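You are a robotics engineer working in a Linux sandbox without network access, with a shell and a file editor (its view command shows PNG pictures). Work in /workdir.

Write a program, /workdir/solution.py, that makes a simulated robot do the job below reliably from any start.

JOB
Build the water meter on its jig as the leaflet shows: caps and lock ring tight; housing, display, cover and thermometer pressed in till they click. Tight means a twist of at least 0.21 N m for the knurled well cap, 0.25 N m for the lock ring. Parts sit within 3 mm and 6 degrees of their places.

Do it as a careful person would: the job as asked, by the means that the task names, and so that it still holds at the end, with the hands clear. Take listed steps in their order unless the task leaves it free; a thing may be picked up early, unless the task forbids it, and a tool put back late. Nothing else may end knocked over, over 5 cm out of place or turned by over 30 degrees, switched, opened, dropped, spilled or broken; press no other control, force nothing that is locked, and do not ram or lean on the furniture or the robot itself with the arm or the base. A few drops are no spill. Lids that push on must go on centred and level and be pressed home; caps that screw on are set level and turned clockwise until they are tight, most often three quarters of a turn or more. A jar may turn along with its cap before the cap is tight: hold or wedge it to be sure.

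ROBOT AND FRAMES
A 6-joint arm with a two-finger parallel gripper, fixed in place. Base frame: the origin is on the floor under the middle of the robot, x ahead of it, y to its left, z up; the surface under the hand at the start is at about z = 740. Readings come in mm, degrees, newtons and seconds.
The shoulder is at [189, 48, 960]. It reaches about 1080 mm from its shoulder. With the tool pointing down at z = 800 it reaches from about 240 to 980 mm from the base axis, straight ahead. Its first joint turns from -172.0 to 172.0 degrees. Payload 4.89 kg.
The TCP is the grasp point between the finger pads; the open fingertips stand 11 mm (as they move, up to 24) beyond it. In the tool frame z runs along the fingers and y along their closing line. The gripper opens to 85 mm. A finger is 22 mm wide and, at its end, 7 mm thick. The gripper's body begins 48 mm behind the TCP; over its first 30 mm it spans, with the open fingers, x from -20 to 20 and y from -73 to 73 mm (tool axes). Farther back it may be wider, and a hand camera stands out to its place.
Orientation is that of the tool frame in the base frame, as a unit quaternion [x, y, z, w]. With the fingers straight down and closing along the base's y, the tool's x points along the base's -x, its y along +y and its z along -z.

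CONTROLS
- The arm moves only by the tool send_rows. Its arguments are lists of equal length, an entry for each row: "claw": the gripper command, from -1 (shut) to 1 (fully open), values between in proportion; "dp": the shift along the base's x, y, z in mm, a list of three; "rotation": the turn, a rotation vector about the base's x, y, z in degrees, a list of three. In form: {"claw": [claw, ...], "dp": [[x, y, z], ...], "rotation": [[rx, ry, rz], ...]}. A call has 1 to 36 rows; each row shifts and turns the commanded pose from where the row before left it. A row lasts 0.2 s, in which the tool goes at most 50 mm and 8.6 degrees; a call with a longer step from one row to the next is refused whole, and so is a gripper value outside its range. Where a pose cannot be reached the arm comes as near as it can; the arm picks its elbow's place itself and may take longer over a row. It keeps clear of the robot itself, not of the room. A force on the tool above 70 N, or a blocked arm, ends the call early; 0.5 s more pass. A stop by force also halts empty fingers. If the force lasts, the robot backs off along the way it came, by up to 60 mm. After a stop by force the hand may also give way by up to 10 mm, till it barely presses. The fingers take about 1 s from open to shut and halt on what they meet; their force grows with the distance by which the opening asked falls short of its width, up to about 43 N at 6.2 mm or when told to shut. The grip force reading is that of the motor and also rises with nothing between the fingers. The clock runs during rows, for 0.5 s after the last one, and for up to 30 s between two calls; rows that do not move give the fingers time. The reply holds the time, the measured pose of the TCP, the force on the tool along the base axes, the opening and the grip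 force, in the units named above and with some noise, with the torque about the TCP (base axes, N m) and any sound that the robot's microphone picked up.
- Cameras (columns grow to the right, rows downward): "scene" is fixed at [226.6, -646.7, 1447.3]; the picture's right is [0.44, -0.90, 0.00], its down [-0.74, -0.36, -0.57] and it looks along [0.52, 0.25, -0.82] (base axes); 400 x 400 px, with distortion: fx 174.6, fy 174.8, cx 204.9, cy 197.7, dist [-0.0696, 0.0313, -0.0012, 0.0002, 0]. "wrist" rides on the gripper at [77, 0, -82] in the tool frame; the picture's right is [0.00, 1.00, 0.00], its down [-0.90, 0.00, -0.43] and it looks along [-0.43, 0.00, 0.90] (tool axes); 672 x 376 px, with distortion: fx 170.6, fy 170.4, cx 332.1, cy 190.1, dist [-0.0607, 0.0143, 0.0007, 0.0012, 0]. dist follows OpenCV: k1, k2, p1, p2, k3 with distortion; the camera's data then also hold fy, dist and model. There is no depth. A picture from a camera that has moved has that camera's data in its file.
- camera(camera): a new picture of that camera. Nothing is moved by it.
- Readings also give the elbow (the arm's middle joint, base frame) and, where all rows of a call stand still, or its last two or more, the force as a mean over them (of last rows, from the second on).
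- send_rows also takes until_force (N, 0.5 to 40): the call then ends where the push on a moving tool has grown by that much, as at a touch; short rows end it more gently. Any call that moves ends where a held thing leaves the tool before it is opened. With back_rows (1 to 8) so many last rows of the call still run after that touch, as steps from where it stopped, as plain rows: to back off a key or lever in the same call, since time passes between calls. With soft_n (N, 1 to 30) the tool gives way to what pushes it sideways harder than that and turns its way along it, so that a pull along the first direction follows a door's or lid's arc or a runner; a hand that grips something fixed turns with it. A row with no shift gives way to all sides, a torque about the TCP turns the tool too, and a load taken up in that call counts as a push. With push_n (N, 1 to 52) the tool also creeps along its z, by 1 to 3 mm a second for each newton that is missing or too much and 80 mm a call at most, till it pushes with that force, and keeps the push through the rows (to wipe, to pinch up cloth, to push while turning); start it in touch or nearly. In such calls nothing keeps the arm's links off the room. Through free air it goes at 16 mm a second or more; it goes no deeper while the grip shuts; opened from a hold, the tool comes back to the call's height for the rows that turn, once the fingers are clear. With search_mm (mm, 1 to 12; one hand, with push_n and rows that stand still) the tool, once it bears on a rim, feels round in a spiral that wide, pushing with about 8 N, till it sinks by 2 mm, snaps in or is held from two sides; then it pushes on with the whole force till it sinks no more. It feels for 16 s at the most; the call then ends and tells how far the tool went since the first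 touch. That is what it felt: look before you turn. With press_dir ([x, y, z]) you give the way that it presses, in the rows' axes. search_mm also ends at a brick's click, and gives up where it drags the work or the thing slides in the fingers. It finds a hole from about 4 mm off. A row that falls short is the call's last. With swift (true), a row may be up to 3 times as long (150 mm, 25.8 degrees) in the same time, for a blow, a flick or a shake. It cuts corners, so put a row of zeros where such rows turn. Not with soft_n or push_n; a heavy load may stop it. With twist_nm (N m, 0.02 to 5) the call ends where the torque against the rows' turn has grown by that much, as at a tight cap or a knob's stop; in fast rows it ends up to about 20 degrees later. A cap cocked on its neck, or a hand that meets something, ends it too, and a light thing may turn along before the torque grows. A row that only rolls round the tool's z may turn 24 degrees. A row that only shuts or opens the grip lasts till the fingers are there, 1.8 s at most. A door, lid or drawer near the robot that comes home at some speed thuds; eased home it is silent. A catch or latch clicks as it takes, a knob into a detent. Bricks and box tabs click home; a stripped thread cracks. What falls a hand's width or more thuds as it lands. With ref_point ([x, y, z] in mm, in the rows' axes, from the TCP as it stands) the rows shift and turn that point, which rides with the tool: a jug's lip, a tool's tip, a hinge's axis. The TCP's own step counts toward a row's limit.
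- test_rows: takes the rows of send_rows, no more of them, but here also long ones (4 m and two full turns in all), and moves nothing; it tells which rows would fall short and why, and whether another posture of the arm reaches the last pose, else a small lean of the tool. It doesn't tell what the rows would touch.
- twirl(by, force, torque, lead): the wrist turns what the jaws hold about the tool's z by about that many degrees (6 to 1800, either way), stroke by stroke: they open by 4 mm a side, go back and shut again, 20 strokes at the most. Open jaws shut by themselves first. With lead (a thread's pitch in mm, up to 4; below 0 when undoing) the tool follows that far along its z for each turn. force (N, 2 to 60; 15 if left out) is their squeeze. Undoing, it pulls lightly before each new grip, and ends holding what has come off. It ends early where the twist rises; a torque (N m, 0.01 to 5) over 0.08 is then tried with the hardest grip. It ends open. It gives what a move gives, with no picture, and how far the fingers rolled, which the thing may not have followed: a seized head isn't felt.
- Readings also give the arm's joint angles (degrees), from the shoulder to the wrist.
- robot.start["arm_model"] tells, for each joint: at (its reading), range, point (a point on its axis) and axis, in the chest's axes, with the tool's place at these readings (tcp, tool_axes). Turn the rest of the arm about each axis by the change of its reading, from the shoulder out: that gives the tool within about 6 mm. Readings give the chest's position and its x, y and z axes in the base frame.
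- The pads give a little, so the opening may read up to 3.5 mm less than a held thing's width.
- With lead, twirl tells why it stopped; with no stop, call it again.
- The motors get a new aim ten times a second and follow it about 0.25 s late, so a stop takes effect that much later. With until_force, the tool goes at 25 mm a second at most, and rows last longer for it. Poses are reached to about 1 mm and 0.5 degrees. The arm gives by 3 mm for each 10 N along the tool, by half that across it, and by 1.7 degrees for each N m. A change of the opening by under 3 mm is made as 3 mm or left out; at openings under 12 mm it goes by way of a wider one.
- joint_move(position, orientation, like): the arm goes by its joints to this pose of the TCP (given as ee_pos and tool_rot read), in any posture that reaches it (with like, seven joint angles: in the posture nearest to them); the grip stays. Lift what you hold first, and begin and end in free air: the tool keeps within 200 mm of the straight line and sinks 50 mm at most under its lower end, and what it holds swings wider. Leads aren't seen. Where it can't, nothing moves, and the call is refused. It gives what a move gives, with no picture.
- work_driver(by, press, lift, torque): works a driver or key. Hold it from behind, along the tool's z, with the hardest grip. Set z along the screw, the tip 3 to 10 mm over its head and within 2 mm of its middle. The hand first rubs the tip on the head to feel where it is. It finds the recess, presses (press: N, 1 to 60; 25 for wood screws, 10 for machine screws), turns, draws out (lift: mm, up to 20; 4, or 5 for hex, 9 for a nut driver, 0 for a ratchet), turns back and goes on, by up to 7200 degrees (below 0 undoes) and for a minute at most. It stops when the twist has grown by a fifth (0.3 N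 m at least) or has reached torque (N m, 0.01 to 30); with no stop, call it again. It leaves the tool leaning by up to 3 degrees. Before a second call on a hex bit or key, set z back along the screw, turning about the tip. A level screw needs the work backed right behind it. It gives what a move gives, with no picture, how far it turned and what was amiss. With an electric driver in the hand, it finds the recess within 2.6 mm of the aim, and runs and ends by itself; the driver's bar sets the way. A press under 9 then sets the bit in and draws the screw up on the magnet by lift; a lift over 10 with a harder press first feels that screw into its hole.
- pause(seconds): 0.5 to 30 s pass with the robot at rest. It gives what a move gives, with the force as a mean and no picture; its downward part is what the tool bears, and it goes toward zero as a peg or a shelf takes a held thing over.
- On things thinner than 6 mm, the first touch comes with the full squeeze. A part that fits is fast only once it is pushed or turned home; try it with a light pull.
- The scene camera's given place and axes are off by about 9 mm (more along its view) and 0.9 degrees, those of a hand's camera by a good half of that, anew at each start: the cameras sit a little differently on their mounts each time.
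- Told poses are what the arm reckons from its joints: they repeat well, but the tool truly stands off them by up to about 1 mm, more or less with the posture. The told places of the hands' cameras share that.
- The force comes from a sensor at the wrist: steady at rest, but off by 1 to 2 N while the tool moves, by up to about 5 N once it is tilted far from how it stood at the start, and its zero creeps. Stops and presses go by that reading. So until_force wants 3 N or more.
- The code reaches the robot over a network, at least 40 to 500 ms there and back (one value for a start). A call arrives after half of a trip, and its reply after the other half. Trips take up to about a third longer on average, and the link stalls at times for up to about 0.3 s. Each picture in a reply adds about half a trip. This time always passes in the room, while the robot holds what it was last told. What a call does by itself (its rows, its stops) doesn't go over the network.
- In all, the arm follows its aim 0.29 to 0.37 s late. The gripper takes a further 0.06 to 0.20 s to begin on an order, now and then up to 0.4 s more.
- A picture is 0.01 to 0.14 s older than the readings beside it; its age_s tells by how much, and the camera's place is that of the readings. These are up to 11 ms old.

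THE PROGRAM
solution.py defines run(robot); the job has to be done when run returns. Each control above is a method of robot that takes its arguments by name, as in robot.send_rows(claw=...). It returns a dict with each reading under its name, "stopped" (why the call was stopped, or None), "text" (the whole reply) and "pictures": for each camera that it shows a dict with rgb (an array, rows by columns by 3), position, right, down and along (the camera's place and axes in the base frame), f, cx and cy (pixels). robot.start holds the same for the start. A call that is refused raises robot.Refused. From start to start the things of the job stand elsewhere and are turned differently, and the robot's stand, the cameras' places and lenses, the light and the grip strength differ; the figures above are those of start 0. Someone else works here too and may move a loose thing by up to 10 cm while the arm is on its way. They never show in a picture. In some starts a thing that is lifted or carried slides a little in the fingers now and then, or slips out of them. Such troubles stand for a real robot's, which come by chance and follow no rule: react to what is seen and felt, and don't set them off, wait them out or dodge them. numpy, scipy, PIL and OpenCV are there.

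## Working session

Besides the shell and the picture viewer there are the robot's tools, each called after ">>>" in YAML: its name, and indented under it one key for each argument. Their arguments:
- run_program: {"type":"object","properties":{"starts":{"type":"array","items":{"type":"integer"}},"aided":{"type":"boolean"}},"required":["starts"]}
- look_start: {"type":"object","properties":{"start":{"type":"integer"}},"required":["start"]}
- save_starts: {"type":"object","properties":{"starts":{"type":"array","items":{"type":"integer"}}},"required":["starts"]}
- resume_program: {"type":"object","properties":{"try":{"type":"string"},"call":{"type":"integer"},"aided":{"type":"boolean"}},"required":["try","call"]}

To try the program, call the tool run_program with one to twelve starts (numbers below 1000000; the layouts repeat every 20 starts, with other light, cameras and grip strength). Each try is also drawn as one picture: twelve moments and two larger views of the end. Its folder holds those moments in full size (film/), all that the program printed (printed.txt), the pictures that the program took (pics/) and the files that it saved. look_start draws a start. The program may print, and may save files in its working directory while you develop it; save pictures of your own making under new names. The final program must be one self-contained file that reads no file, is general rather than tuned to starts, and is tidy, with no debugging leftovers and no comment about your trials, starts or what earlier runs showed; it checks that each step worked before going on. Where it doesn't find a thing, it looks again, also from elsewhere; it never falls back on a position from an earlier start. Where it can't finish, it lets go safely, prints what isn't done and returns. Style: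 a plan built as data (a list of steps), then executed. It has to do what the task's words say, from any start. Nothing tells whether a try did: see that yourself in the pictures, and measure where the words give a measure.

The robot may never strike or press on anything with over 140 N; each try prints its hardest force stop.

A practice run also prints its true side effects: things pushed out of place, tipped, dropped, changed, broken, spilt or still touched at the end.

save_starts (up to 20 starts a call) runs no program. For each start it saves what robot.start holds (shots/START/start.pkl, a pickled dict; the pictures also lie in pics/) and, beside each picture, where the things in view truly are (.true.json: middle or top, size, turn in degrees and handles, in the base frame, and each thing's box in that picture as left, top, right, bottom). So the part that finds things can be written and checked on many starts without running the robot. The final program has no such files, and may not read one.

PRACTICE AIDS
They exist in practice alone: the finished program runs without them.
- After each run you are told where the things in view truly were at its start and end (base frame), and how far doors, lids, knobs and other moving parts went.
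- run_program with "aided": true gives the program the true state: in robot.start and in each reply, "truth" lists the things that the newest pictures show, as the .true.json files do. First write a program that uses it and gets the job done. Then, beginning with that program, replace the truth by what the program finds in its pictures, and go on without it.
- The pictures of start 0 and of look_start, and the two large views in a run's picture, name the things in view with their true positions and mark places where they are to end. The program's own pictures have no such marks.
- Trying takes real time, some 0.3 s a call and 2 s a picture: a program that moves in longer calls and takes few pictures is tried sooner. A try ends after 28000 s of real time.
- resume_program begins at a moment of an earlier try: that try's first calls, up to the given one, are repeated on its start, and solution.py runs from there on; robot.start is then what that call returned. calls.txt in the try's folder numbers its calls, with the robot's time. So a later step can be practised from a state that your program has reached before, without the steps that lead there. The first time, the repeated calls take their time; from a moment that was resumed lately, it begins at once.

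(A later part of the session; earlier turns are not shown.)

```bash
cd /workdir/dev/src; cat c_vision.py
```

```text
# ---------------------------------------------------------------- pictures

# Colour names as ranges of hue (degrees), saturation and brightness.
PAINTS = {
    "brass": ((15, 60), (0.2, 1), (0.1, 1)), "orange": ((0, 28), (0.55, 1), (0.25, 1)),
    "red": ((-25, 12), (0.3, 1), (0.2, 1)), "yellow": ((35, 68), (0.45, 1), (0.25, 1)),
    "green": ((105, 165), (0.3, 1), (0.15, 1)), "blue": ((215, 242), (0.42, 1), (0.1, 1)),
    "purple": ((250, 332), (0.2, 1), (0.05, 1)), "pale": ((0, 360), (0, 0.3), (0.38, 1)),
    "light": ((0, 360), (0, 0.25), (0.4, 1)), "grey": ((0, 360), (0, 0.33), (0.12, 1)),
    "dark": ((0, 360), (0, 1), (0, 0.4)), "mat": ((190, 230), (0.27, 1), (0.15, 1)),
}


class Slack(NamedTuple):
    """How far a fit may plausibly shift and turn a pose, along its frame's axes."""
    shift: tuple
    turn: tuple
    axes: np.ndarray = np.eye(3)


STANDING = Slack((5, 5, 0), (0, 0, 10))
LOOSE = Slack((5, 5, 3), (15, 15, 15))


class Camera:
    """The correction to a camera's told pose, shared by all its pictures."""

    def __init__(self):
        self.mount = Pose()


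class View:
    """One picture, with the hand's pose and opening if the fingers show in it."""

    def __init__(self, picture, camera, hand=None, width=85):
        axes = np.array([picture["right"], picture["down"], picture["along"]], float).T
        self.told = Pose(picture["position"], Rotation.from_matrix(axes).as_matrix())
        self.focal = np.array([picture["f"], picture.get("fy", picture["f"])])
        self.centre = np.array([picture["cx"], picture["cy"]])
        self.dist = picture.get("dist", np.zeros(5))
        self.camera, self.hand, self.width = camera, hand, width
        self.rgb = cv2.GaussianBlur(np.asarray(picture["rgb"], np.float32) / 255, (0, 0), 0.6)
        self.paints = {}

    @property
    def pose(self):
        return self.told @ self.camera.mount

    def project(self, points):
        q = self.pose.inverse(points)
        xy = q[..., :2] / np.maximum(q[..., 2:], 1e-3)
        x, y = xy[..., 0], xy[..., 1]
        r2 = x * x + y * y
        k1, k2, p1, p2, k3 = self.dist
        radial = 1 + r2 * (k1 + r2 * (k2 + r2 * k3))
        bent = np.stack([x * radial + 2 * p1 * x * y + p2 * (r2 + 2 * x * x),
                         y * radial + 2 * p2 * x * y + p1 * (r2 + 2 * y * y)], -1)
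        return np.where(r2[..., None] < 6, bent * self.focal + self.centre, -99)

    def sample(self, image, pixels, how=cv2.INTER_LINEAR):
        pixels = np.asarray(pixels, np.float32)
        if pixels.ndim == 2:
            return self.sample(image, pixels[:, None], how)[:, 0]
        values = cv2.remap(image, pixels, None, how)
        return values / np.float32(255) if values.dtype == np.uint8 else values

    @cached_property
    def clear(self):
        """A mask of where the picture shows the room: not on the hand, nor along the border."""
        mask = np.zeros(self.rgb.shape[:2], np.uint8)
        mask[3:-3, 3:-3] = 255
        for solid in hand_solids(self.width)[:-2] if self.hand else ():
            pixels = self.project(self.hand(skin((solid,), 4)[0]))
            if (pixels[:, 0] > -99).any():
                hull = cv2.convexHull(pixels[pixels[:, 0] > -99].astype(np.int32))
                cv2.fillPoly(mask, [hull], 0)
                cv2.polylines(mask, [hull], True, 0, 6)
        return mask

    @cached_property
    def grain(self):
        """The usual difference between neighbouring pixels."""
        return 0.004 + np.median(np.linalg.norm(np.diff(self.rgb[:200], axis=1), axis=2))

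    def shows(self, points):
        return self.sample(self.clear, self.project(points)) > 0.99

    def paint(self, name):
        """A mask of how well each pixel has the named colour."""
        if name not in self.paints:
            hue, saturation, value = cv2.split(cv2.cvtColor(self.rgb, cv2.COLOR_RGB2HSV))
            hues, saturations, values = PAINTS[name]
            misses = [(np.abs(wrap(hue - np.mean(hues))) - (hues[1] - hues[0]) / 2) / 10,
                      (saturations[0] - saturation) / 0.1, (saturation - saturations[1]) / 0.1,
                      (values[0] - value) / 0.1, (value - values[1]) / 0.1]
            self.paints[name] = np.uint8(255 * np.clip(1 - np.max(misses, 0), 0, 1))
        return self.paints[name]

    def edges(self, kind, pose, span, cover=()):
        """Looks up to `span` pixels to both sides of the model's edges for the picture's.

        Gives the edge points, each one's movement in the picture per mm, the offset of the edge
        found, and how distinct that is. `cover` lists (solids, pose) that may be in front.
        """
        points, ways = outline(kind.solids, pose.inverse(self.pose.p), max(1.5, kind.radius / 25))
        points, ways = pose(points), ways @ pose.R.T
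        seen = self.shows(points) if len(points) else np.zeros(0, bool)
        for solids, place in cover:
            seen &= ~hidden(solids, place.inverse(points), place.inverse(self.pose.p))
        points, ways = points[seen], ways[seen]
        if not len(points):
            return points, points, np.zeros(0), np.zeros(0)
        pixels = self.project(points)
        slopes = self.project(points[:, None] + 0.1 * np.eye(3)) - pixels[:, None]
        along = unit(np.einsum("nk,nkj->nj", ways, slopes))
        across = along[:, ::-1] * (-1, 1)
        stops = np.arange(-span - 1, span + 1.01, 0.5)
        lines = pixels[:, None] + stops[:, None] * across[:, None]
        left, middle, right = (self.sample(self.rgb, lines + s * along[:, None], cv2.INTER_CUBIC)
                               for s in (-1, 0, 1))
        profile = (left + 2 * middle + right) / 4
        rise = np.linalg.norm(profile[:, 2:] - profile[:, :-2], axis=2)
        drift = np.linalg.norm(right - left, axis=2)[:, 2:-2] / 2
        before, peak, after = rise[:, :-2], rise[:, 1:-1], rise[:, 2:]
        offsets = stops[2:-2] + 0.25 * (before - after) / np.minimum(before - 2 * peak + after, -1e-9)
        quality = np.maximum(peak ** 2 - drift ** 2, 0) / (peak ** 2 + drift ** 2 + (2.5 * self.grain) ** 2)
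        quality *= (peak >= before) & (peak >= after)
        merit = quality * peak ** 0.3 * np.exp(-0.5 * (stops[2:-2] / span) ** 2)
        best = np.arange(len(points)), merit.argmax(1)
        return (points, 10 * np.einsum("nkj,nj->nk", slopes, across),
                np.clip(offsets[best], -span - 1, span + 1), quality[best])

    def colour_match(self, kind, pose, cover=()):
        """For the model's painted points in sight, how well the picture has their colour."""
        points, normals, paints = skin(kind.solids, max(2, round(kind.radius / 6)))
        eye = pose.inverse(self.pose.p)
        facing = (unit(eye - points) * normals).sum(1)
        seen = (paints != "") & (facing > 0.25) & ~hidden(kind.solids, points + 0.2 * normals, eye)
        points = pose(points)
        seen &= self.shows(points)
        for solids, place in cover:
            seen &= ~hidden(solids, place.inverse(points), place.inverse(self.pose.p))
        return np.concatenate([self.sample(self.paint(name), self.project(points[seen & (paints == name)]))
                               for name in set(paints[seen])] + [np.zeros(0)])


# ---------------------------------------------------------------- fitting models

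def robust_solve(jacobian, offsets, quality, sigma, drift, softness):
    """The step that best meets the offsets, given a prior that `drift` is within `sigma`."""
    prior = 1 / np.maximum(sigma, 1e-4) ** 2
    step = np.zeros(len(prior))
    for _ in range(5):
        weight = 3 * quality / (1 + ((offsets - jacobian @ step) / softness) ** 2)
        step = np.linalg.solve((jacobian.T * weight) @ jacobian + np.diag(prior),
                               jacobian.T @ (weight * offsets) - prior * drift)
    return step


def twist_rows(points, slopes, about, axes):
    return np.c_[slopes @ axes, np.radians(np.cross(points - about, slopes)) @ axes]


def fit(kind, pose, views, slack, spans=(3, 2, 1.5, 1), cover=()):
    """Moves a pose until the model's edges lie on those of the pictures."""
    drift = np.zeros(6)
    for span in spans:
        points, slopes, offsets, quality = map(
            np.concatenate, zip(*(view.edges(kind, pose, span, cover) for view in views)))
        middle = pose(Z * kind.height / 2)
        step = robust_solve(twist_rows(points, slopes, middle, slack.axes), offsets, quality,
                            np.r_[slack.shift, slack.turn], drift, span / 3)
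        pose = pose.turned(slack.axes @ step[3:], middle) + slack.axes @ step[:3]
        drift += step
    return pose


def agreement(kind, pose, views, cover=()):
    """For each edge point, how well (0 to 1) the pictures bear out this pose by edges and colours."""
    _, _, offsets, quality = map(np.concatenate, zip(*(v.edges(kind, pose, 1.5, cover) for v in views)))
    colours = np.concatenate([view.colour_match(kind, pose, cover) for view in views])
    if len(offsets) < 10 or len(colours) < 3:
        return np.zeros(1)
    return quality * np.exp(-0.5 * (offsets / 0.7) ** 2) * colours.mean()


def match(kind, pose, views, cover=()):
    return agreement(kind, pose, views, cover).mean()


def calibrate(camera, things, views, spans):
    """Fits the camera's mount together with the poses of things that stand on the bench."""
    sigma = np.r_[8, 8, 8, 0.8, 0.8, 0.8, np.tile((9, 9, 0, 0, 0, 9), len(things))]
    drift = np.r_[camera.mount.p, turn_of(camera.mount.R), np.zeros(6 * len(things))]
    for span in spans:
        rows = []
        for (k, thing), view in product(enumerate(things), views):
            points, slopes, offsets, quality = view.edges(thing.kind, thing.pose, span)
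            jacobian = np.zeros((len(points), len(sigma)))
            jacobian[:, :6] = -twist_rows(points, slopes, view.pose.p, view.pose.R)
            jacobian[:, 6 * k + 6:6 * k + 12] = twist_rows(points, slopes, thing.pose.p, np.eye(3))
            rows.append((jacobian, offsets, quality))
        step = robust_solve(*map(np.concatenate, zip(*rows)), sigma, drift, span / 3)
        drift += step
        camera.mount = camera.mount @ Pose(step[:3], turn(step[3:6]))
        for thing, change in zip(things, step[6:].reshape(-1, 6)):
            thing.pose = thing.pose.turned(change[3:], thing.pose.p) + change[:3]


def level_grid(frame, half, step):
    xs, ys = (np.arange(-h, h + step / 2, step) for h in half)
    return frame(np.dstack([*np.meshgrid(xs, ys), np.zeros((len(ys), len(xs)))]))


def face_kernels(solid, yaw, step):
    """Correlation kernels for a solid's top: its rim's directions (doubled angles) and its face."""
    reach = int(np.linalg.norm(solid.half) / step) + 2
    xy = level_grid(Pose(yaw=-yaw), (reach * step,) * 2, step)[..., :2]
    face = inside(solid.half, xy) & ~(inside(solid.hole, xy) if solid.hole else False)
    rim = np.zeros(face.shape, complex)
    for half in filter(None, (solid.half, solid.hole if "h" in solid.edges else ())):
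        points, normals = (a @ turn(Z * yaw).T for a in loop(half, step / 2))
        columns, rows = np.round(points[:, :2] / step + reach).astype(int).T
        np.add.at(rim, (rows, columns), (normals[:, 0] + 1j * normals[:, 1]) ** 2)
    rim /= np.abs(rim).sum()
    return [k.astype(np.float32) for k in (rim.real, rim.imag, face / face.sum())]


def propose(solid, views, frame, half, yaws, count, step=1.5):
    """The likeliest poses, within `half` of a level frame, for a solid's top to be seen at."""
    grid = level_grid(frame + Z * solid.z[1], half, step)
    grid = grid[:len(grid) // 6 * 6, :grid.shape[1] // 6 * 6]
    layers, total = np.zeros((3, *grid.shape[:2]), np.float32), 1e-9
    coarse = cv2.resize(grid, None, fx=1 / 6, fy=1 / 6)
    for view in views:
        pixels, to_eye = view.project(coarse), view.pose.p - coarse
        weight = (100 * unit(to_eye)[..., 2] / np.linalg.norm(to_eye, axis=2)) ** 3
        weight *= cv2.erode(1.0 * (pixels[..., 0] != -99), np.ones((3, 3)))
        pixels, weight = (cv2.resize(a.astype(np.float32), None, fx=6, fy=6) for a in (pixels, weight))
        weight *= cv2.erode(view.sample(view.clear, pixels), np.ones((3, 3)))
        flat = view.sample(view.rgb, pixels)
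        gx, gy = (cv2.Sobel(flat, cv2.CV_32F, *d) / 8 for d in ((1, 0), (0, 1)))
        xx, yy, xy = (cv2.transform(a, np.ones((1, 3))) for a in (gx * gx, gy * gy, gx * gy))
        power = xx + yy + float(2 * view.grain) ** 2
        layers += weight * np.array([(xx - yy) / power, 2 * xy / power, view.sample(view.paint(solid.top), pixels)])
        total += weight
    layers /= total
    best, best_yaw = np.zeros((2, *grid.shape[:2]), np.float32)
    for yaw in yaws:
        a, b, colour = (cv2.filter2D(layer, -1, kernel, borderType=cv2.BORDER_CONSTANT)
                        for layer, kernel in zip(layers, face_kernels(solid, yaw, step)))
        score = colour * (0.2 + a + b)
        best_yaw[score > best] = yaw
        best = np.maximum(best, score)
    peaks = np.argwhere((best == maximum_filter(best, 7)) & (best > 0.05))
    peaks = peaks[np.argsort(-best[tuple(peaks.T)])[:count]]
    return [Pose(grid[i, j] - Z * solid.z[1], yaw=frame.yaw + best_yaw[i, j]) for i, j in peaks]
```

```bash
cd /workdir/dev/src; cat d_scene.py e_arm.py
```

```text
# ---------------------------------------------------------------- the scene

# Matches that settle where a thing is from afar and from near, and that do if nothing is better.
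SURE, GOOD, FAIR = 0.5, 0.38, 0.22


@dataclass(eq=False)
class Thing:
    kind: Kind
    pose: Pose = None           # None while it is lost or in the hand
    seated: bool = False
    lost_at: list = field(default_factory=list)     # where it was each time that it had to be looked for anew

    @property
    def middle(self):
        return self.pose(Z * self.kind.height / 2)

    def lose(self):
        self.lost_at.append(self.middle)
        self.pose = None

    def losses_near(self, place):
        return sum(np.linalg.norm(place - other) < 15 for other in self.lost_at)


class Find(NamedTuple):
    score: float
    kind: Kind
    pose: Pose
    extent: int = 1             # how many edge points the score rests on

    @property
    def middle(self):
        return self.pose(Z * self.kind.height / 2)

    @property
    def weight(self):
        """Between rival poses, the one that explains more edges has the advantage."""
        return self.score * self.extent ** (1 / 3)

    def doubted(self, share):
        return self._replace(score=self.score * share)


def best_of(finds):
    return max(finds, key=lambda find: find.score)


def weightiest(finds):
    return max(finds, key=lambda find: find.weight)


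class Relief:
    """The heights of things over the bench, on a millimetre grid."""
    HALF = np.array([700, 560])
    BESIDE = 220                # furniture beyond the bench's ends may be that high

    def __init__(self, bench, things):
        self.frame, self.widened = bench, {}
        self.heights = np.full(2 * self.HALF + 1, BENCH_Z + self.BESIDE, np.float32)
        self.heights[self.HALF[0] - BENCH_HALF[0]:self.HALF[0] + BENCH_HALF[0]] = BENCH_Z
        for thing in things:
            points = thing.pose(thing.kind.points())
            np.maximum.at(self.heights, self.cells(points), points[:, 2].astype(np.float32))

    def by_wall(self, *points):
        """Whether a hand or wrist at one of the points could touch the wall behind the bench."""
        return self.frame.inverse(points)[:, 1].max() > WORKING_DEPTH

    def cells(self, points):
        xy = np.clip(self.frame.inverse(points)[..., :2], -self.HALF, self.HALF) + self.HALF
        return tuple(np.moveaxis(np.round(xy).astype(int), -1, 0))

    def at(self, points, margin):
        """The greatest height within `margin` of each point."""
        if margin not in self.widened:
            shape = cv2.MORPH_ELLIPSE if margin < 10 else cv2.MORPH_RECT
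            self.widened[margin] = cv2.dilate(self.heights, cv2.getStructuringElement(shape, (2 * margin + 1,) * 2))
        return self.widened[margin][self.cells(points)]

    def gap(self, points, margin):
        """How far the points could sink before one came within `margin` of a thing's side."""
        return np.min(points[:, 2] - self.at(points, margin))


def nearest_views(views, point, count=4):
    showing = [view for view in views if view.shows(point[None])[0]]
    return sorted(showing, key=lambda view: np.linalg.norm(view.pose.p - point))[:count]


def best_fit(kind, seeds, views, slack=STANDING):
    poses = [fit(kind, seed, views, slack) for seed in seeds]
    return best_of([Find(0, kind, None)] + [Find(match(kind, pose, views), kind, pose) for pose in poses])


def print_contrast(kind, pose, views):
    """Positive where the print on a part's top lies as this pose has it, negative where reversed."""
    spots = np.c_[kind.marks, np.full(len(kind.marks), kind.height)]
    return np.mean([sign * weight * view.sample(view.rgb, view.project(pose(spots * (sign, sign, 1) + Y * aside)))
                    for view, sign, (aside, weight) in product(views, (1, -1), ((0, 6), (5, -3), (-5, -3)))])


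def slot_contrast(kind, pose, views):
    """Positive where the slots in a part's wall lie as this pose has them, negative where reversed."""
    rim, normals = loop(kind.solids[0].half, 1)
    total = 0
    for view, (sign, z) in product(views, ((1, kind.slots), (-1, kind.height - kind.slots))):
        facing = normals @ unit(pose.inverse(view.pose.p) - Z * kind.height / 2) > 0.3
        brightness = view.sample(view.rgb, view.project(pose(rim + Z * z))).mean(1)
        total += sign * np.abs(brightness - np.roll(brightness, 1))[facing].sum()
    return total


def find_bench(views):
    """A level frame in the middle of the blue mat, with y pointing away from the robot."""
    grid = level_grid(Pose((600, -200, BENCH_Z)), (1000, 1100), 10)
    mat = np.max([view.sample(view.paint("mat") & view.clear, view.project(grid)) for view in views], 0)
    finds = []
    for yaw in range(0, 180, 3):
        xy = level_grid(Pose(yaw=-yaw), (700, 700), 10)[..., :2]
        border = sum(weight * inside(np.add(BENCH_HALF, more), xy)
                     for more, weight in ((0, 1), (-120, -0.6), (60, -0.3)))
        scores = cv2.filter2D(mat, -1, np.float32(border), borderType=cv2.BORDER_CONSTANT)
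        finds.append(Find(scores.max(), None, Pose(grid.reshape(-1, 3)[scores.argmax()], yaw=yaw)))
    bench = best_of(finds).pose
    return bench if bench.R[:, 1] @ bench.p > 0 else bench @ Pose(yaw=180)


def find_jig(views, bench):
    seeds = propose(JIG.solids[0], views, bench, (260, 260), np.arange(-24, 25, 4), 5, 3)
    return best_fit(JIG, seeds, views, Slack((9, 9, 0), (0, 0, 5)))


class Scene:
    """What is known to be on the bench."""

    def __init__(self, bench):
        self.bench = bench
        self.jig = Thing(JIG, bench @ Pose((0, -60, 0)))
        self.trays, self.stands, self.parts = [], [], []
        self.leaflet = None

    @property
    def frame(self):
        return Pose((*self.jig.pose.p[:2], BENCH_Z), self.jig.pose.R)

    def relief(self, without=None):
        leaflet = [Thing(LEAFLET, self.leaflet @ Pose(X * aside)) for aside in (-60, 60) if self.leaflet]
        things = (self.jig, *self.trays, *leaflet, *self.stands, *self.parts)
        return Relief(self.bench, [thing for thing in things if thing.pose and thing is not without])

    def ground(self, point):
        """The height of the tray, the jig's plate or the bench under a point."""
        floors = [(tray.kind.solids[1], tray.pose) for tray in self.trays] + [(JIG.solids[0], self.jig.pose)]
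        return BENCH_Z + sum(floor.z[1] for floor, pose in floors if inside(floor.half, pose.inverse(point)[:2]))

    def cover(self, point, without=None):
        """The things near a point, which may hide something there."""
        return [(thing.kind.solids, thing.pose) for thing in (self.jig, *self.stands, *self.parts) if thing.pose
                and thing is not without and np.linalg.norm(thing.middle - point) < thing.kind.radius + 70]

    def find_furniture(self, views):
        """Looks for the trays and the leaflet. Tells whether it found them."""
        finds = []
        for kind, side in ((WHITE_TRAY, 1), (DARK_TRAY, -1)):
            top = kind.solids[0]._replace(top=kind.solids[1].top, hole=())
            seeds = propose(top, views, self.frame @ Pose((300 * side, -60, 0)), (270, 230),
                            np.arange(-30, 31, 2), 3, 3)
            finds.append(best_fit(kind, seeds, views))
        seeds = propose(Solid((LEAFLET.solids[0].half[0], 20), (0, 0), "light"), views,
                        self.frame @ Pose((0, 130, 0)), (450, 80), np.arange(-10, 11, 1), 3, 3)
        seeds = [seed @ Pose((0, -20, 0), turn(X * LEAFLET_LEAN)) for seed in seeds]
        leaflet = best_fit(LEAFLET, seeds, views, Slack((20, 9, 0), (0, 0, 3))).pose
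        if not leaflet or min(find.score for find in finds) < FAIR / 2:
            return False
        self.trays, self.leaflet = [Thing(find.kind, find.pose) for find in finds], leaflet
        return True

    def is_free(self, kind, pose):
        """Whether a thing could be there: on the bench, not behind the leaflet and not cutting into another."""
        x, y, _ = self.bench.inverse(pose.p)
        if not inside(np.subtract(BENCH_HALF, 12), (x, y)) or y > WORKING_DEPTH:
            return False
        along, _, before = self.leaflet.inverse(pose.p)
        if abs(along) < LEAFLET.solids[0].half[0] - 20 and before < 3:
            return False
        points, normals, _ = skin(kind.solids, 3)
        points = pose(points - 2 * normals)
        return all(np.mean(distance(solids, place.inverse(points)) < -0.5) < 0.03
                   for solids, place in self.cover(pose.p))

    def judged(self, kind, pose, views, slack, without=None):
        """A pose fitted to the pictures nearest to it, with its match."""
        views = nearest_views(views, pose(Z * kind.height / 2))
        if not views:
            return Find(0, kind, pose)
        cover = self.cover(pose.p, without)
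        pose = fit(kind, pose, views, slack, cover=cover)
        if kind.marks and pose.tilt < 60 and print_contrast(kind, pose, views) < -0.015:
            pose = pose @ Pose(yaw=180)
        if kind.slots and pose.tilt > 45 and slot_contrast(kind, pose, views) < 0:
            pose = pose @ kind.end_for_end
        marks = agreement(kind, pose, views, cover)
        return Find(marks.mean() * min(1, 0.6 + 0.2 * len(views)), kind, pose, len(marks))

    def free_poses(self, kind, poses, count):
        return islice((pose for pose in poses if self.is_free(kind, pose)), count)

    def grounded(self, pose):
        return pose + Z * (self.ground(pose.p) - pose.p[2])

    def upright_finds(self, kind, views, frame, half):
        for stand in {0, -kind.stand.z[0] if kind.stand else 0}:
            seeds = propose(kind.solids[0], views, frame + Z * (stand or 3), half, kind.yaws, 40)
            for seed in self.free_poses(kind, seeds if stand else map(self.grounded, seeds), 6):
                find = self.judged(kind, seed, views, STANDING)
                yield find
                if FAIR / 2 < find.score < (1 if kind.period else SURE):
                    leaning = self.judged(kind, find.pose, views, LOOSE)
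                    if leaning.pose.tilt > 3:
                        yield leaning.doubted(0.92 if kind.period else 0.75)

    def toppled_finds(self, kind, views, frame, half):
        for topple, solid in product(kind.topples, kind.bulk):
            resting = kind.resting(topple)
            points = resting(skin((solid,), 1.2)[0])
            low, high = points.min(0), points.max(0)
            middle, is_round = (low + high) / 2, topple == UPSIDE_DOWN and not kind.period
            widest = high[2] if is_round or kind.period and topple[0] % 90 == 0 else middle[2]
            shadow = Solid(tuple((high - low)[:2 - is_round] / 2), (0, widest), solid.side)
            seeds = propose(shadow, views, frame + 3 * Z, half, np.arange(0, 1 if is_round else 180, 10), 30)
            poses = (self.grounded(seed) @ Pose(yaw=yaw) @ (resting - middle * (1, 1, 0))
                     for seed, yaw in product(seeds, (0, 180)[:2 - is_round]))
            for pose in self.free_poses(kind, poses, 4 if is_round else 10):
                yield self.judged(kind, pose, views, STANDING).doubted(0.9)

    def perched_finds(self, kind, views, frame, half):
        """Upright or askew on top of the jig and what is built on it."""
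        top = max(thing.pose.p[2] + thing.kind.height for thing in (self.jig, *self.parts) if thing.pose)
        for rise in np.arange(20, top - BENCH_Z + 6, 7):
            for seed in propose(kind.solids[0], views, frame + Z * rise, half, kind.yaws, 2):
                find = self.judged(kind, seed, views, LOOSE)
                if find.score > FAIR / 2:
                    yield self.judged(kind, find.pose, views, LOOSE).doubted(0.85)

    def polished(self, find, views):
        """Fits a toppled part anew from a little aside, as long as that helps, and lets it lean."""
        kind, find = find.kind, self.judged(find.kind, find.pose, views, STANDING)
        for _ in range(4):
            along, side = (turn(Z * heading(find.pose.R[:, 2])) @ way for way in (X, Y))
            shifts = (3 * along, max(6, kind.radius / 4) * along, max(5, kind.radius / 4) * side)
            poses = [find.pose + sign * shift for shift, sign in product(shifts, (1, -1))]
            poses += [find.pose.turned(Z * angle, find.middle) for angle in (-15, 15, 180)]
            poses += [find.pose.turned(Z * 180, find.pose(Z * np.mean(kind.bulk[0].z)))]
            better = weightiest(self.judged(kind, pose, views, STANDING) for pose in poses)
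            if better.weight < 1.02 * find.weight:
                break
            find = better
        return weightiest([find, self.judged(kind, find.pose, views, LOOSE).doubted(0.92)]).doubted(0.9)

    def inspect(self, kind, place, views):
        """How the part lies at each spot near that place where close pictures may show one."""
        frame, half = Pose((*place[:2], BENCH_Z), self.frame.R), (45, 45)
        finds = list(self.upright_finds(kind, views, frame, half)) if kind.stands else []
        if distance(JIG.solids[1:], self.jig.pose.inverse(np.r_[place[:2], BENCH_Z + 30])) < 45:
            finds += self.perched_finds(kind, views, frame, half)
        toppled = sorted(self.toppled_finds(kind, views, frame, half), key=lambda find: -find.score)
        finds += [self.polished(find, views) for find in toppled[:4]]
        for find in finds[:] if UPSIDE_DOWN in kind.topples else ():
            if find.score > FAIR and abs(find.pose.R[2, 2]) > 0.98:
                spot = self.grounded(Pose(find.middle, yaw=find.pose.yaw))
                poses = [spot @ kind.end_for_end] + [spot] * kind.stands
                finds += [self.judged(kind, pose, views, STANDING) for pose in poses]
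        finds = [find for find in finds if self.is_free(kind, find.pose)]
        return [find for find in finds if find is weightiest(
            rival for rival in finds if np.linalg.norm(rival.middle - find.middle) < 13)]

    def lost(self, kind):
        return [thing for thing in self.parts if thing.kind is kind and not thing.pose]

    def lost_kinds(self):
        return list(dict.fromkeys(thing.kind for thing in self.parts if not thing.pose))

    def trust(self, find):
        """A find's score, but a weak one at a place where its kind has been lost twice."""
        losses = sum(part.losses_near(find.middle) for part in self.lost(find.kind))
        return min(find.score, (GOOD + FAIR) / 2) if losses > 1 else find.score

    def assign(self, finds, least):
        """Gives the best finds to lost parts of their kinds."""
        for find in sorted(finds, key=self.trust, reverse=True):
            _, kind, pose, _ = find
            if self.trust(find) > least and self.lost(kind) and self.is_free(kind, pose):
                self.lost(kind)[0].pose = pose
                if kind.stand and abs(pose.p[2] + kind.stand.z[0] - BENCH_Z) < 2:
                    self.stands.append(Thing(Kind("stand", (kind.stand,)), pose))

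    def leads(self, finds, count):
        """The places of the best few finds that lie apart and are not taken."""
        leads = []
        for find in sorted(finds, key=self.trust, reverse=True):
            promising = find.score > max([FAIR] + [self.trust(lead) for lead in leads]) / 3
            apart = all(np.linalg.norm(find.middle - lead.middle) > 25 for lead in leads)
            if promising and apart and self.is_free(find.kind, find.pose):
                leads.append(find)
        return [lead.middle for lead in leads[:count]]


# ---------------------------------------------------------------- the arm

FINGERS_DOWN = np.diag([-1.0, 1.0, -1.0])
TOLD_MOUNT = Pose((77, 0, -82), turn(Y * -25.47) @ turn(Z * 90))
SHOULDER = np.array([60, 0, 960])
REACH = (190, 800)          # from the shoulder to the forearm's end


def pointing(yaw, tilt=0):
    """A hand orientation: yaw 0 has the camera on the -x side, and a positive tilt lowers it."""
    return turn(Z * yaw) @ turn(Y * -tilt) @ FINGERS_DOWN


def yaw_and_lean(R):
    """Splits a hand orientation into a turn about the vertical and a lean that follows it."""
    axis = np.cross(-Z, R[:, 2])
    lean = unit(axis) * angle_between(-Z, R[:, 2])
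    return heading((turn(-lean) @ R @ FINGERS_DOWN)[:, 0]), lean


class Posture:
    """How the arm stands for a pose of the hand: its first and last joint, and the wrist's links."""

    def __init__(self, hand):
        wrist = hand(Z * -242)
        out = wrist - SHOULDER
        self.swing = heading(out) - np.degrees(np.arcsin(133.3 / max(np.hypot(*out[:2]), 134)))
        across = turn(Z * self.swing) @ Y
        link = unit(np.cross(hand.R[:, 2], across))
        self.roll = angle_between(-link, hand.R[:, 0])
        self.joints = np.array([wrist, wrist - 100 * link, wrist - 100 * link - 133.3 * across])
        self.stretch = np.linalg.norm(self.joints[-1] - SHOULDER)


class Arm:
    """Moves the hand and keeps the newest readings."""

    def __init__(self, robot):
        self.robot = robot
        self.wrist_camera = Camera()
        self.clicked = self.holding = False
        self.note(robot.start)
        self.aim, self.opening, self.idle_force = self.pose, self.width, 0

    def note(self, reading):
        self.reading = reading
        self.pose = Pose(reading["ee_pos"], Rotation.from_quat(reading["tool_rot"]).as_matrix())
        self.width, self.roll = reading["width"], reading["joint angles"][6]
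        self.clicked |= any(sound in reading["text"].partition("heard")[2] for sound in ("snap", "click"))

    @staticmethod
    def path(start, goal, step):
        """Poses from start to goal, turning the way that keeps the last joint within its range."""
        (yaw, lean), (last_yaw, last_lean) = yaw_and_lean(start.R), yaw_and_lean(goal.R)
        turning = wrap(last_yaw - yaw)
        if abs(turning) > 15:
            swing, last_swing = Posture(start).swing, Posture(goal).swing
            turning = last_swing + wrap(last_yaw - last_swing) - swing - wrap(yaw - swing)
        angle = abs(turning) + np.linalg.norm(last_lean - lean)
        count = int(np.ceil(max(np.linalg.norm(goal.p - start.p) / step, angle / 8, 1)))
        return [Pose(start.p + s * (goal.p - start.p),
                     turn(lean + s * (last_lean - lean)) @ pointing(yaw + s * turning))
                for s in np.arange(1, count + 1) / count]

    def send(self, poses, **options):
        """Runs through the poses, a row each. Tells whether something stopped it early."""
        for first in range(0, len(poses), 36):
            chain = [self.aim, *poses[first:first + 36]]
            try:
                self.note(self.robot.send_rows(
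                    claw=[float(np.clip(self.opening / 42.5 - 1, -1, 1))] * (len(chain) - 1),
                    dp=[(b.p - a.p).tolist() for a, b in zip(chain, chain[1:])],
                    rotation=[turn_of(b.R @ a.R.T).tolist() for a, b in zip(chain, chain[1:])], **options))
            except self.robot.Refused as refusal:
                raise Trouble(f"a move was refused ({refusal})")
            self.aim = chain[-1]
            if self.reading["stopped"] or "out of reach" in self.reading["text"]:
                self.aim = self.pose
                if self.holding and "left the tool" in (self.reading["stopped"] or ""):
                    self.holding = False
                    raise Trouble("it slipped out of the fingers")
                return True
        return False

    def follow(self):
        """Draws the reckoned aim toward the measured pose, so that errors don't add up."""
        miss = self.pose.p - self.aim.p
        share = 0.6 if np.linalg.norm(miss) < 1.2 else 1
        self.aim = self.aim.turned(0.5 * turn_of(self.pose.R @ self.aim.R.T), self.aim.p) + share * miss

    def move(self, *goals):
        poses = []
        for goal in goals:
            poses += self.path(poses[-1] if poses else self.aim, goal, 40)
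        if self.send(poses + poses[-1:]):
            if "out of reach" in self.reading["text"]:
                raise OutOfReach("it is out of the arm's reach")
            raise Trouble(f"the arm was stopped ({self.reading['stopped']})")
        self.follow()
        self.idle_force = self.reading["ft_force"][2]

    def feel(self, shift, force=4, step=2):
        """Moves until it touches something with that force. Tells whether it did."""
        return self.send(self.path(self.aim, self.aim + shift, step), until_force=force)

    def push(self, force, rows=8, **options):
        self.send([self.aim] * rows, push_n=float(np.clip(force + self.idle_force, 1, 52)),
                  press_dir=[0, 0, -1], **options)
        self.aim = self.pose

    def grip(self, opening):
        self.opening = opening
        self.send([self.aim] * 3)

    def open(self, more):
        self.holding = False
        self.grip(self.width + more)
        self.follow()

    def look(self):
        view = View(self.robot.camera(camera="wrist")["pictures"]["wrist"], self.wrist_camera, width=self.width)
        view.hand = view.told @ TOLD_MOUNT.inverse
        return view
```

```bash
cd /workdir/dev/src; cat f_grasps.py h_plan.py
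```

```text
# ---------------------------------------------------------------- choosing grasps

BITE = 4                    # how far the fingertips reach past the spot that they hold
SHALLOW_BITE = 1            # where there is no room for more
PAD_SPOTS = ((0, 0), (7, 2.3), (-7, 2.3))       # how far aside on the pads that spot may lie, with the cost
STEEPEST = 66               # the hand's greatest lean
# Room round the fingers, the most first: (opening beyond the part's width, margin outside, cost).
LEEWAYS = ((14, 6, 0), (10, 4, 1), (7, 2, 3), (5, 1, 7), (2.5, 1, 16))
# The costs of setting a part down once more on its way, and of a shallow grasp.
DETOURS = {"seat": 0, "standing": 7, "lying": 12}
SHALLOW_COST = 12


class Grasp(NamedTuple):
    cost: float
    held: Pose              # the part in the tool frame
    width: float


class Stance(NamedTuple):
    """A pose of the hand round a part, with the opening that there is room for."""
    cost: float = np.inf
    hand: Pose = None
    opening: float = 0


class Move(NamedTuple):
    cost: float = np.inf
    grasp: Grasp = None
    pick: Stance = None
    place: Stance = None


@lru_cache(maxsize=None)
def grasps(kind, shallow, straight):
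    """The ways of holding a part, the best first; with `straight`, only those along its axis."""
    result = []
    for rank, hold in enumerate(kind.holds):
        leans = (0,) if straight else range(-135, 136, 15)
        spots, yaws = PAD_SPOTS[:1] if straight else PAD_SPOTS, (0, 180) if kind.marks else (0,)
        for lean, (aside, penalty), yaw in product((0,) if hold.turn == ENDWISE else leans, spots, yaws):
            pad = Pose((aside, 0, tip_depth(hold.width) - (SHALLOW_BITE if shallow else BITE)))
            hand = Pose(Z * hold.level, turn(hold.turn) @ pointing(yaw, lean)) @ pad.inverse
            if distance(kind.solids, hand(hand_points(hold.width + 3))).min() > 0.3:
                result.append(Grasp(2 * rank + penalty + abs(lean) / 20, hand.inverse, hold.width))
    return sorted(result, key=lambda grasp: grasp.cost)


def twins(kind, pose):
    """The poses that put a part in the same place, as far as it matters."""
    if not kind.period:
        axis = pose.R[:, 2]
        level = unit(np.cross(Z, axis) + 1e-6 * np.cross(axis, X))
        pose = Pose(pose.p, np.c_[np.cross(level, axis), level, axis])
    return [pose @ Pose(yaw=yaw) for yaw in range(0, 360, 360 if kind.marks else kind.period or 15)]


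def awkwardness(hand, relief):
    """What a pose of the hand costs for its leans and its turn; infinite if the arm can't take it."""
    lean, slope = angle_between(hand.R[:, 2], -Z), abs(hand.R[2, 1])
    if lean > STEEPEST or slope > 0.45:
        return np.inf
    posture, lifted = Posture(hand), Posture(hand + 90 * Z)
    if not (REACH[0] < posture.stretch < REACH[1] and lifted.stretch < REACH[1] + 8 and posture.roll < 155):
        return np.inf
    if relief.by_wall(hand.p, *posture.joints) or relief.gap(posture.joints, 50) < 55:
        return np.inf
    return (lean / 25) ** 2 + 10 * slope + (posture.roll / 110) ** 2


def best_stance(grasp, poses, relief, limit=np.inf, shunned=()):
    """The best stance, if one costs less than `limit`, for holding a part in one of the poses."""
    hands = [pose @ grasp.held.inverse for pose in poses]
    costs = [awkwardness(hand, relief) + sum(8 for R in shunned if np.linalg.norm(turn_of(hand.R @ R.T)) < 40)
             for hand in hands]
    best = Stance()
    for index, (more, margin, penalty) in product(np.argsort(costs), LEEWAYS):
        if costs[index] + penalty < min(best.cost, limit):
            opening = min(85, grasp.width + more)
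            if all(relief.gap(hands[index](hand_points(width)), margin) > 0.6 for width in (opening, grasp.width)):
                best = Stance(costs[index] + penalty, hands[index], opening)
    return best


def best_move(options, starts, goals, relief, limit, shunned):
    """The cheapest of the grasps that has room both at one of the starts and at one of the goals."""
    best = Move(limit)
    for grasp in options:
        if grasp.cost < best.cost:
            pick = best_stance(grasp, starts, relief, best.cost - grasp.cost, shunned)
            if pick.hand:
                place = best_stance(grasp, goals, relief, best.cost - grasp.cost - pick.cost)
                if place.hand:
                    best = Move(grasp.cost + pick.cost + place.cost, grasp, pick, place)
    return best


def parking_poses(kind, frame, relief):
    """Poses on the free bench in front of the jig: standing ones, and ones lying along the pipe."""
    spots = level_grid(frame @ Pose((0, -140, 0)), (80, 50), 10).reshape(-1, 3)
    crowding = sum(relief.at(spots, margin) - BENCH_Z for margin in (20, 35, 50, 65))
    spot = Pose(spots[np.argmin(crowding + np.linalg.norm(spots - spots.mean(0), axis=1) / 20)], frame.R)
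    yaws = range(-90, 91, 30) if kind.marks else range(0, 360, 15)
    standing = [spot @ Pose(yaw=yaw) for yaw in yaws if kind.stands]
    rests = [kind.resting(sign * np.array(topple)) for topple in kind.topples if topple != UPSIDE_DOWN
             for sign in ((1, -1) if kind.marks else (1,))]
    lying = [pose for rest, yaw in product(rests, (-20, 0, 20, 160, 180, 200))
             for pose in twins(kind, spot @ Pose(yaw=yaw - heading(rest.R[:, 2])) @ rest)]
    return {"standing": standing, "lying": lying}


# ---------------------------------------------------------------- the job

PLAN = [
    Step(STRAINER, (-56, 0, 26.3)),
    Step(CARTRIDGE, (56, 0, 26.3)),
    Step(CAP, (-56, 0, 45), "screw", 6, twist=0.21, any_grasp=False),
    Step(CAP, (56, 0, 45), "screw", 6, twist=0.21, any_grasp=False),
    Step(CHAMBER, (0, 0, 34)),
    Step(IMPELLER, (0, 0, 39.1)),
    Step(SEAL, (0, 0, 62.4), any_grasp=False),
    Step(MAGNET, (0, 0, 84.4)),
    Step(BELL, (0, 0, 67.3)),
    Step(LOCK_RING, (0, 0, 54), "screw", 6, twist=0.25, any_grasp=False),
    Step(SHIELD, (0, 0, 80.2)),
    Step(HOUSING, (0, 0, 80.2), "click", 1.2, any_grasp=False),
    Step(CELL, (0, 27.2, 84.2)),
    Step(CELL, (0, -27.2, 84.2)),
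    Step(BOARD, (0, 0, 111.4), any_grasp=False),
    Step(DISPLAY, (0, 0, 113.6), "click", 7.5, any_grasp=False),
    Step(THERMOMETER, (81.2, 0, 44.5), "click", 1.3),
    Step(COVER, (0, 0, 96.3), "click", 1.4, any_grasp=False),
]


def run(robot):
    fitter, to_do = Fitter(robot), list(PLAN)
    try:
        fitter.take_bearings([step.kind for step in PLAN])
        while to_do:
            fitter.install(to_do[0])
            to_do.pop(0)
    except Trouble as trouble:
        print(f"Stopped: {trouble}.")
    try:
        if fitter.scene:
            fitter.stand_clear()
    except Trouble as trouble:
        print(f"While standing clear: {trouble}.")
    print("Not done: " + ", ".join(step.kind.name for step in to_do) if to_do else "The water meter is built.")
```

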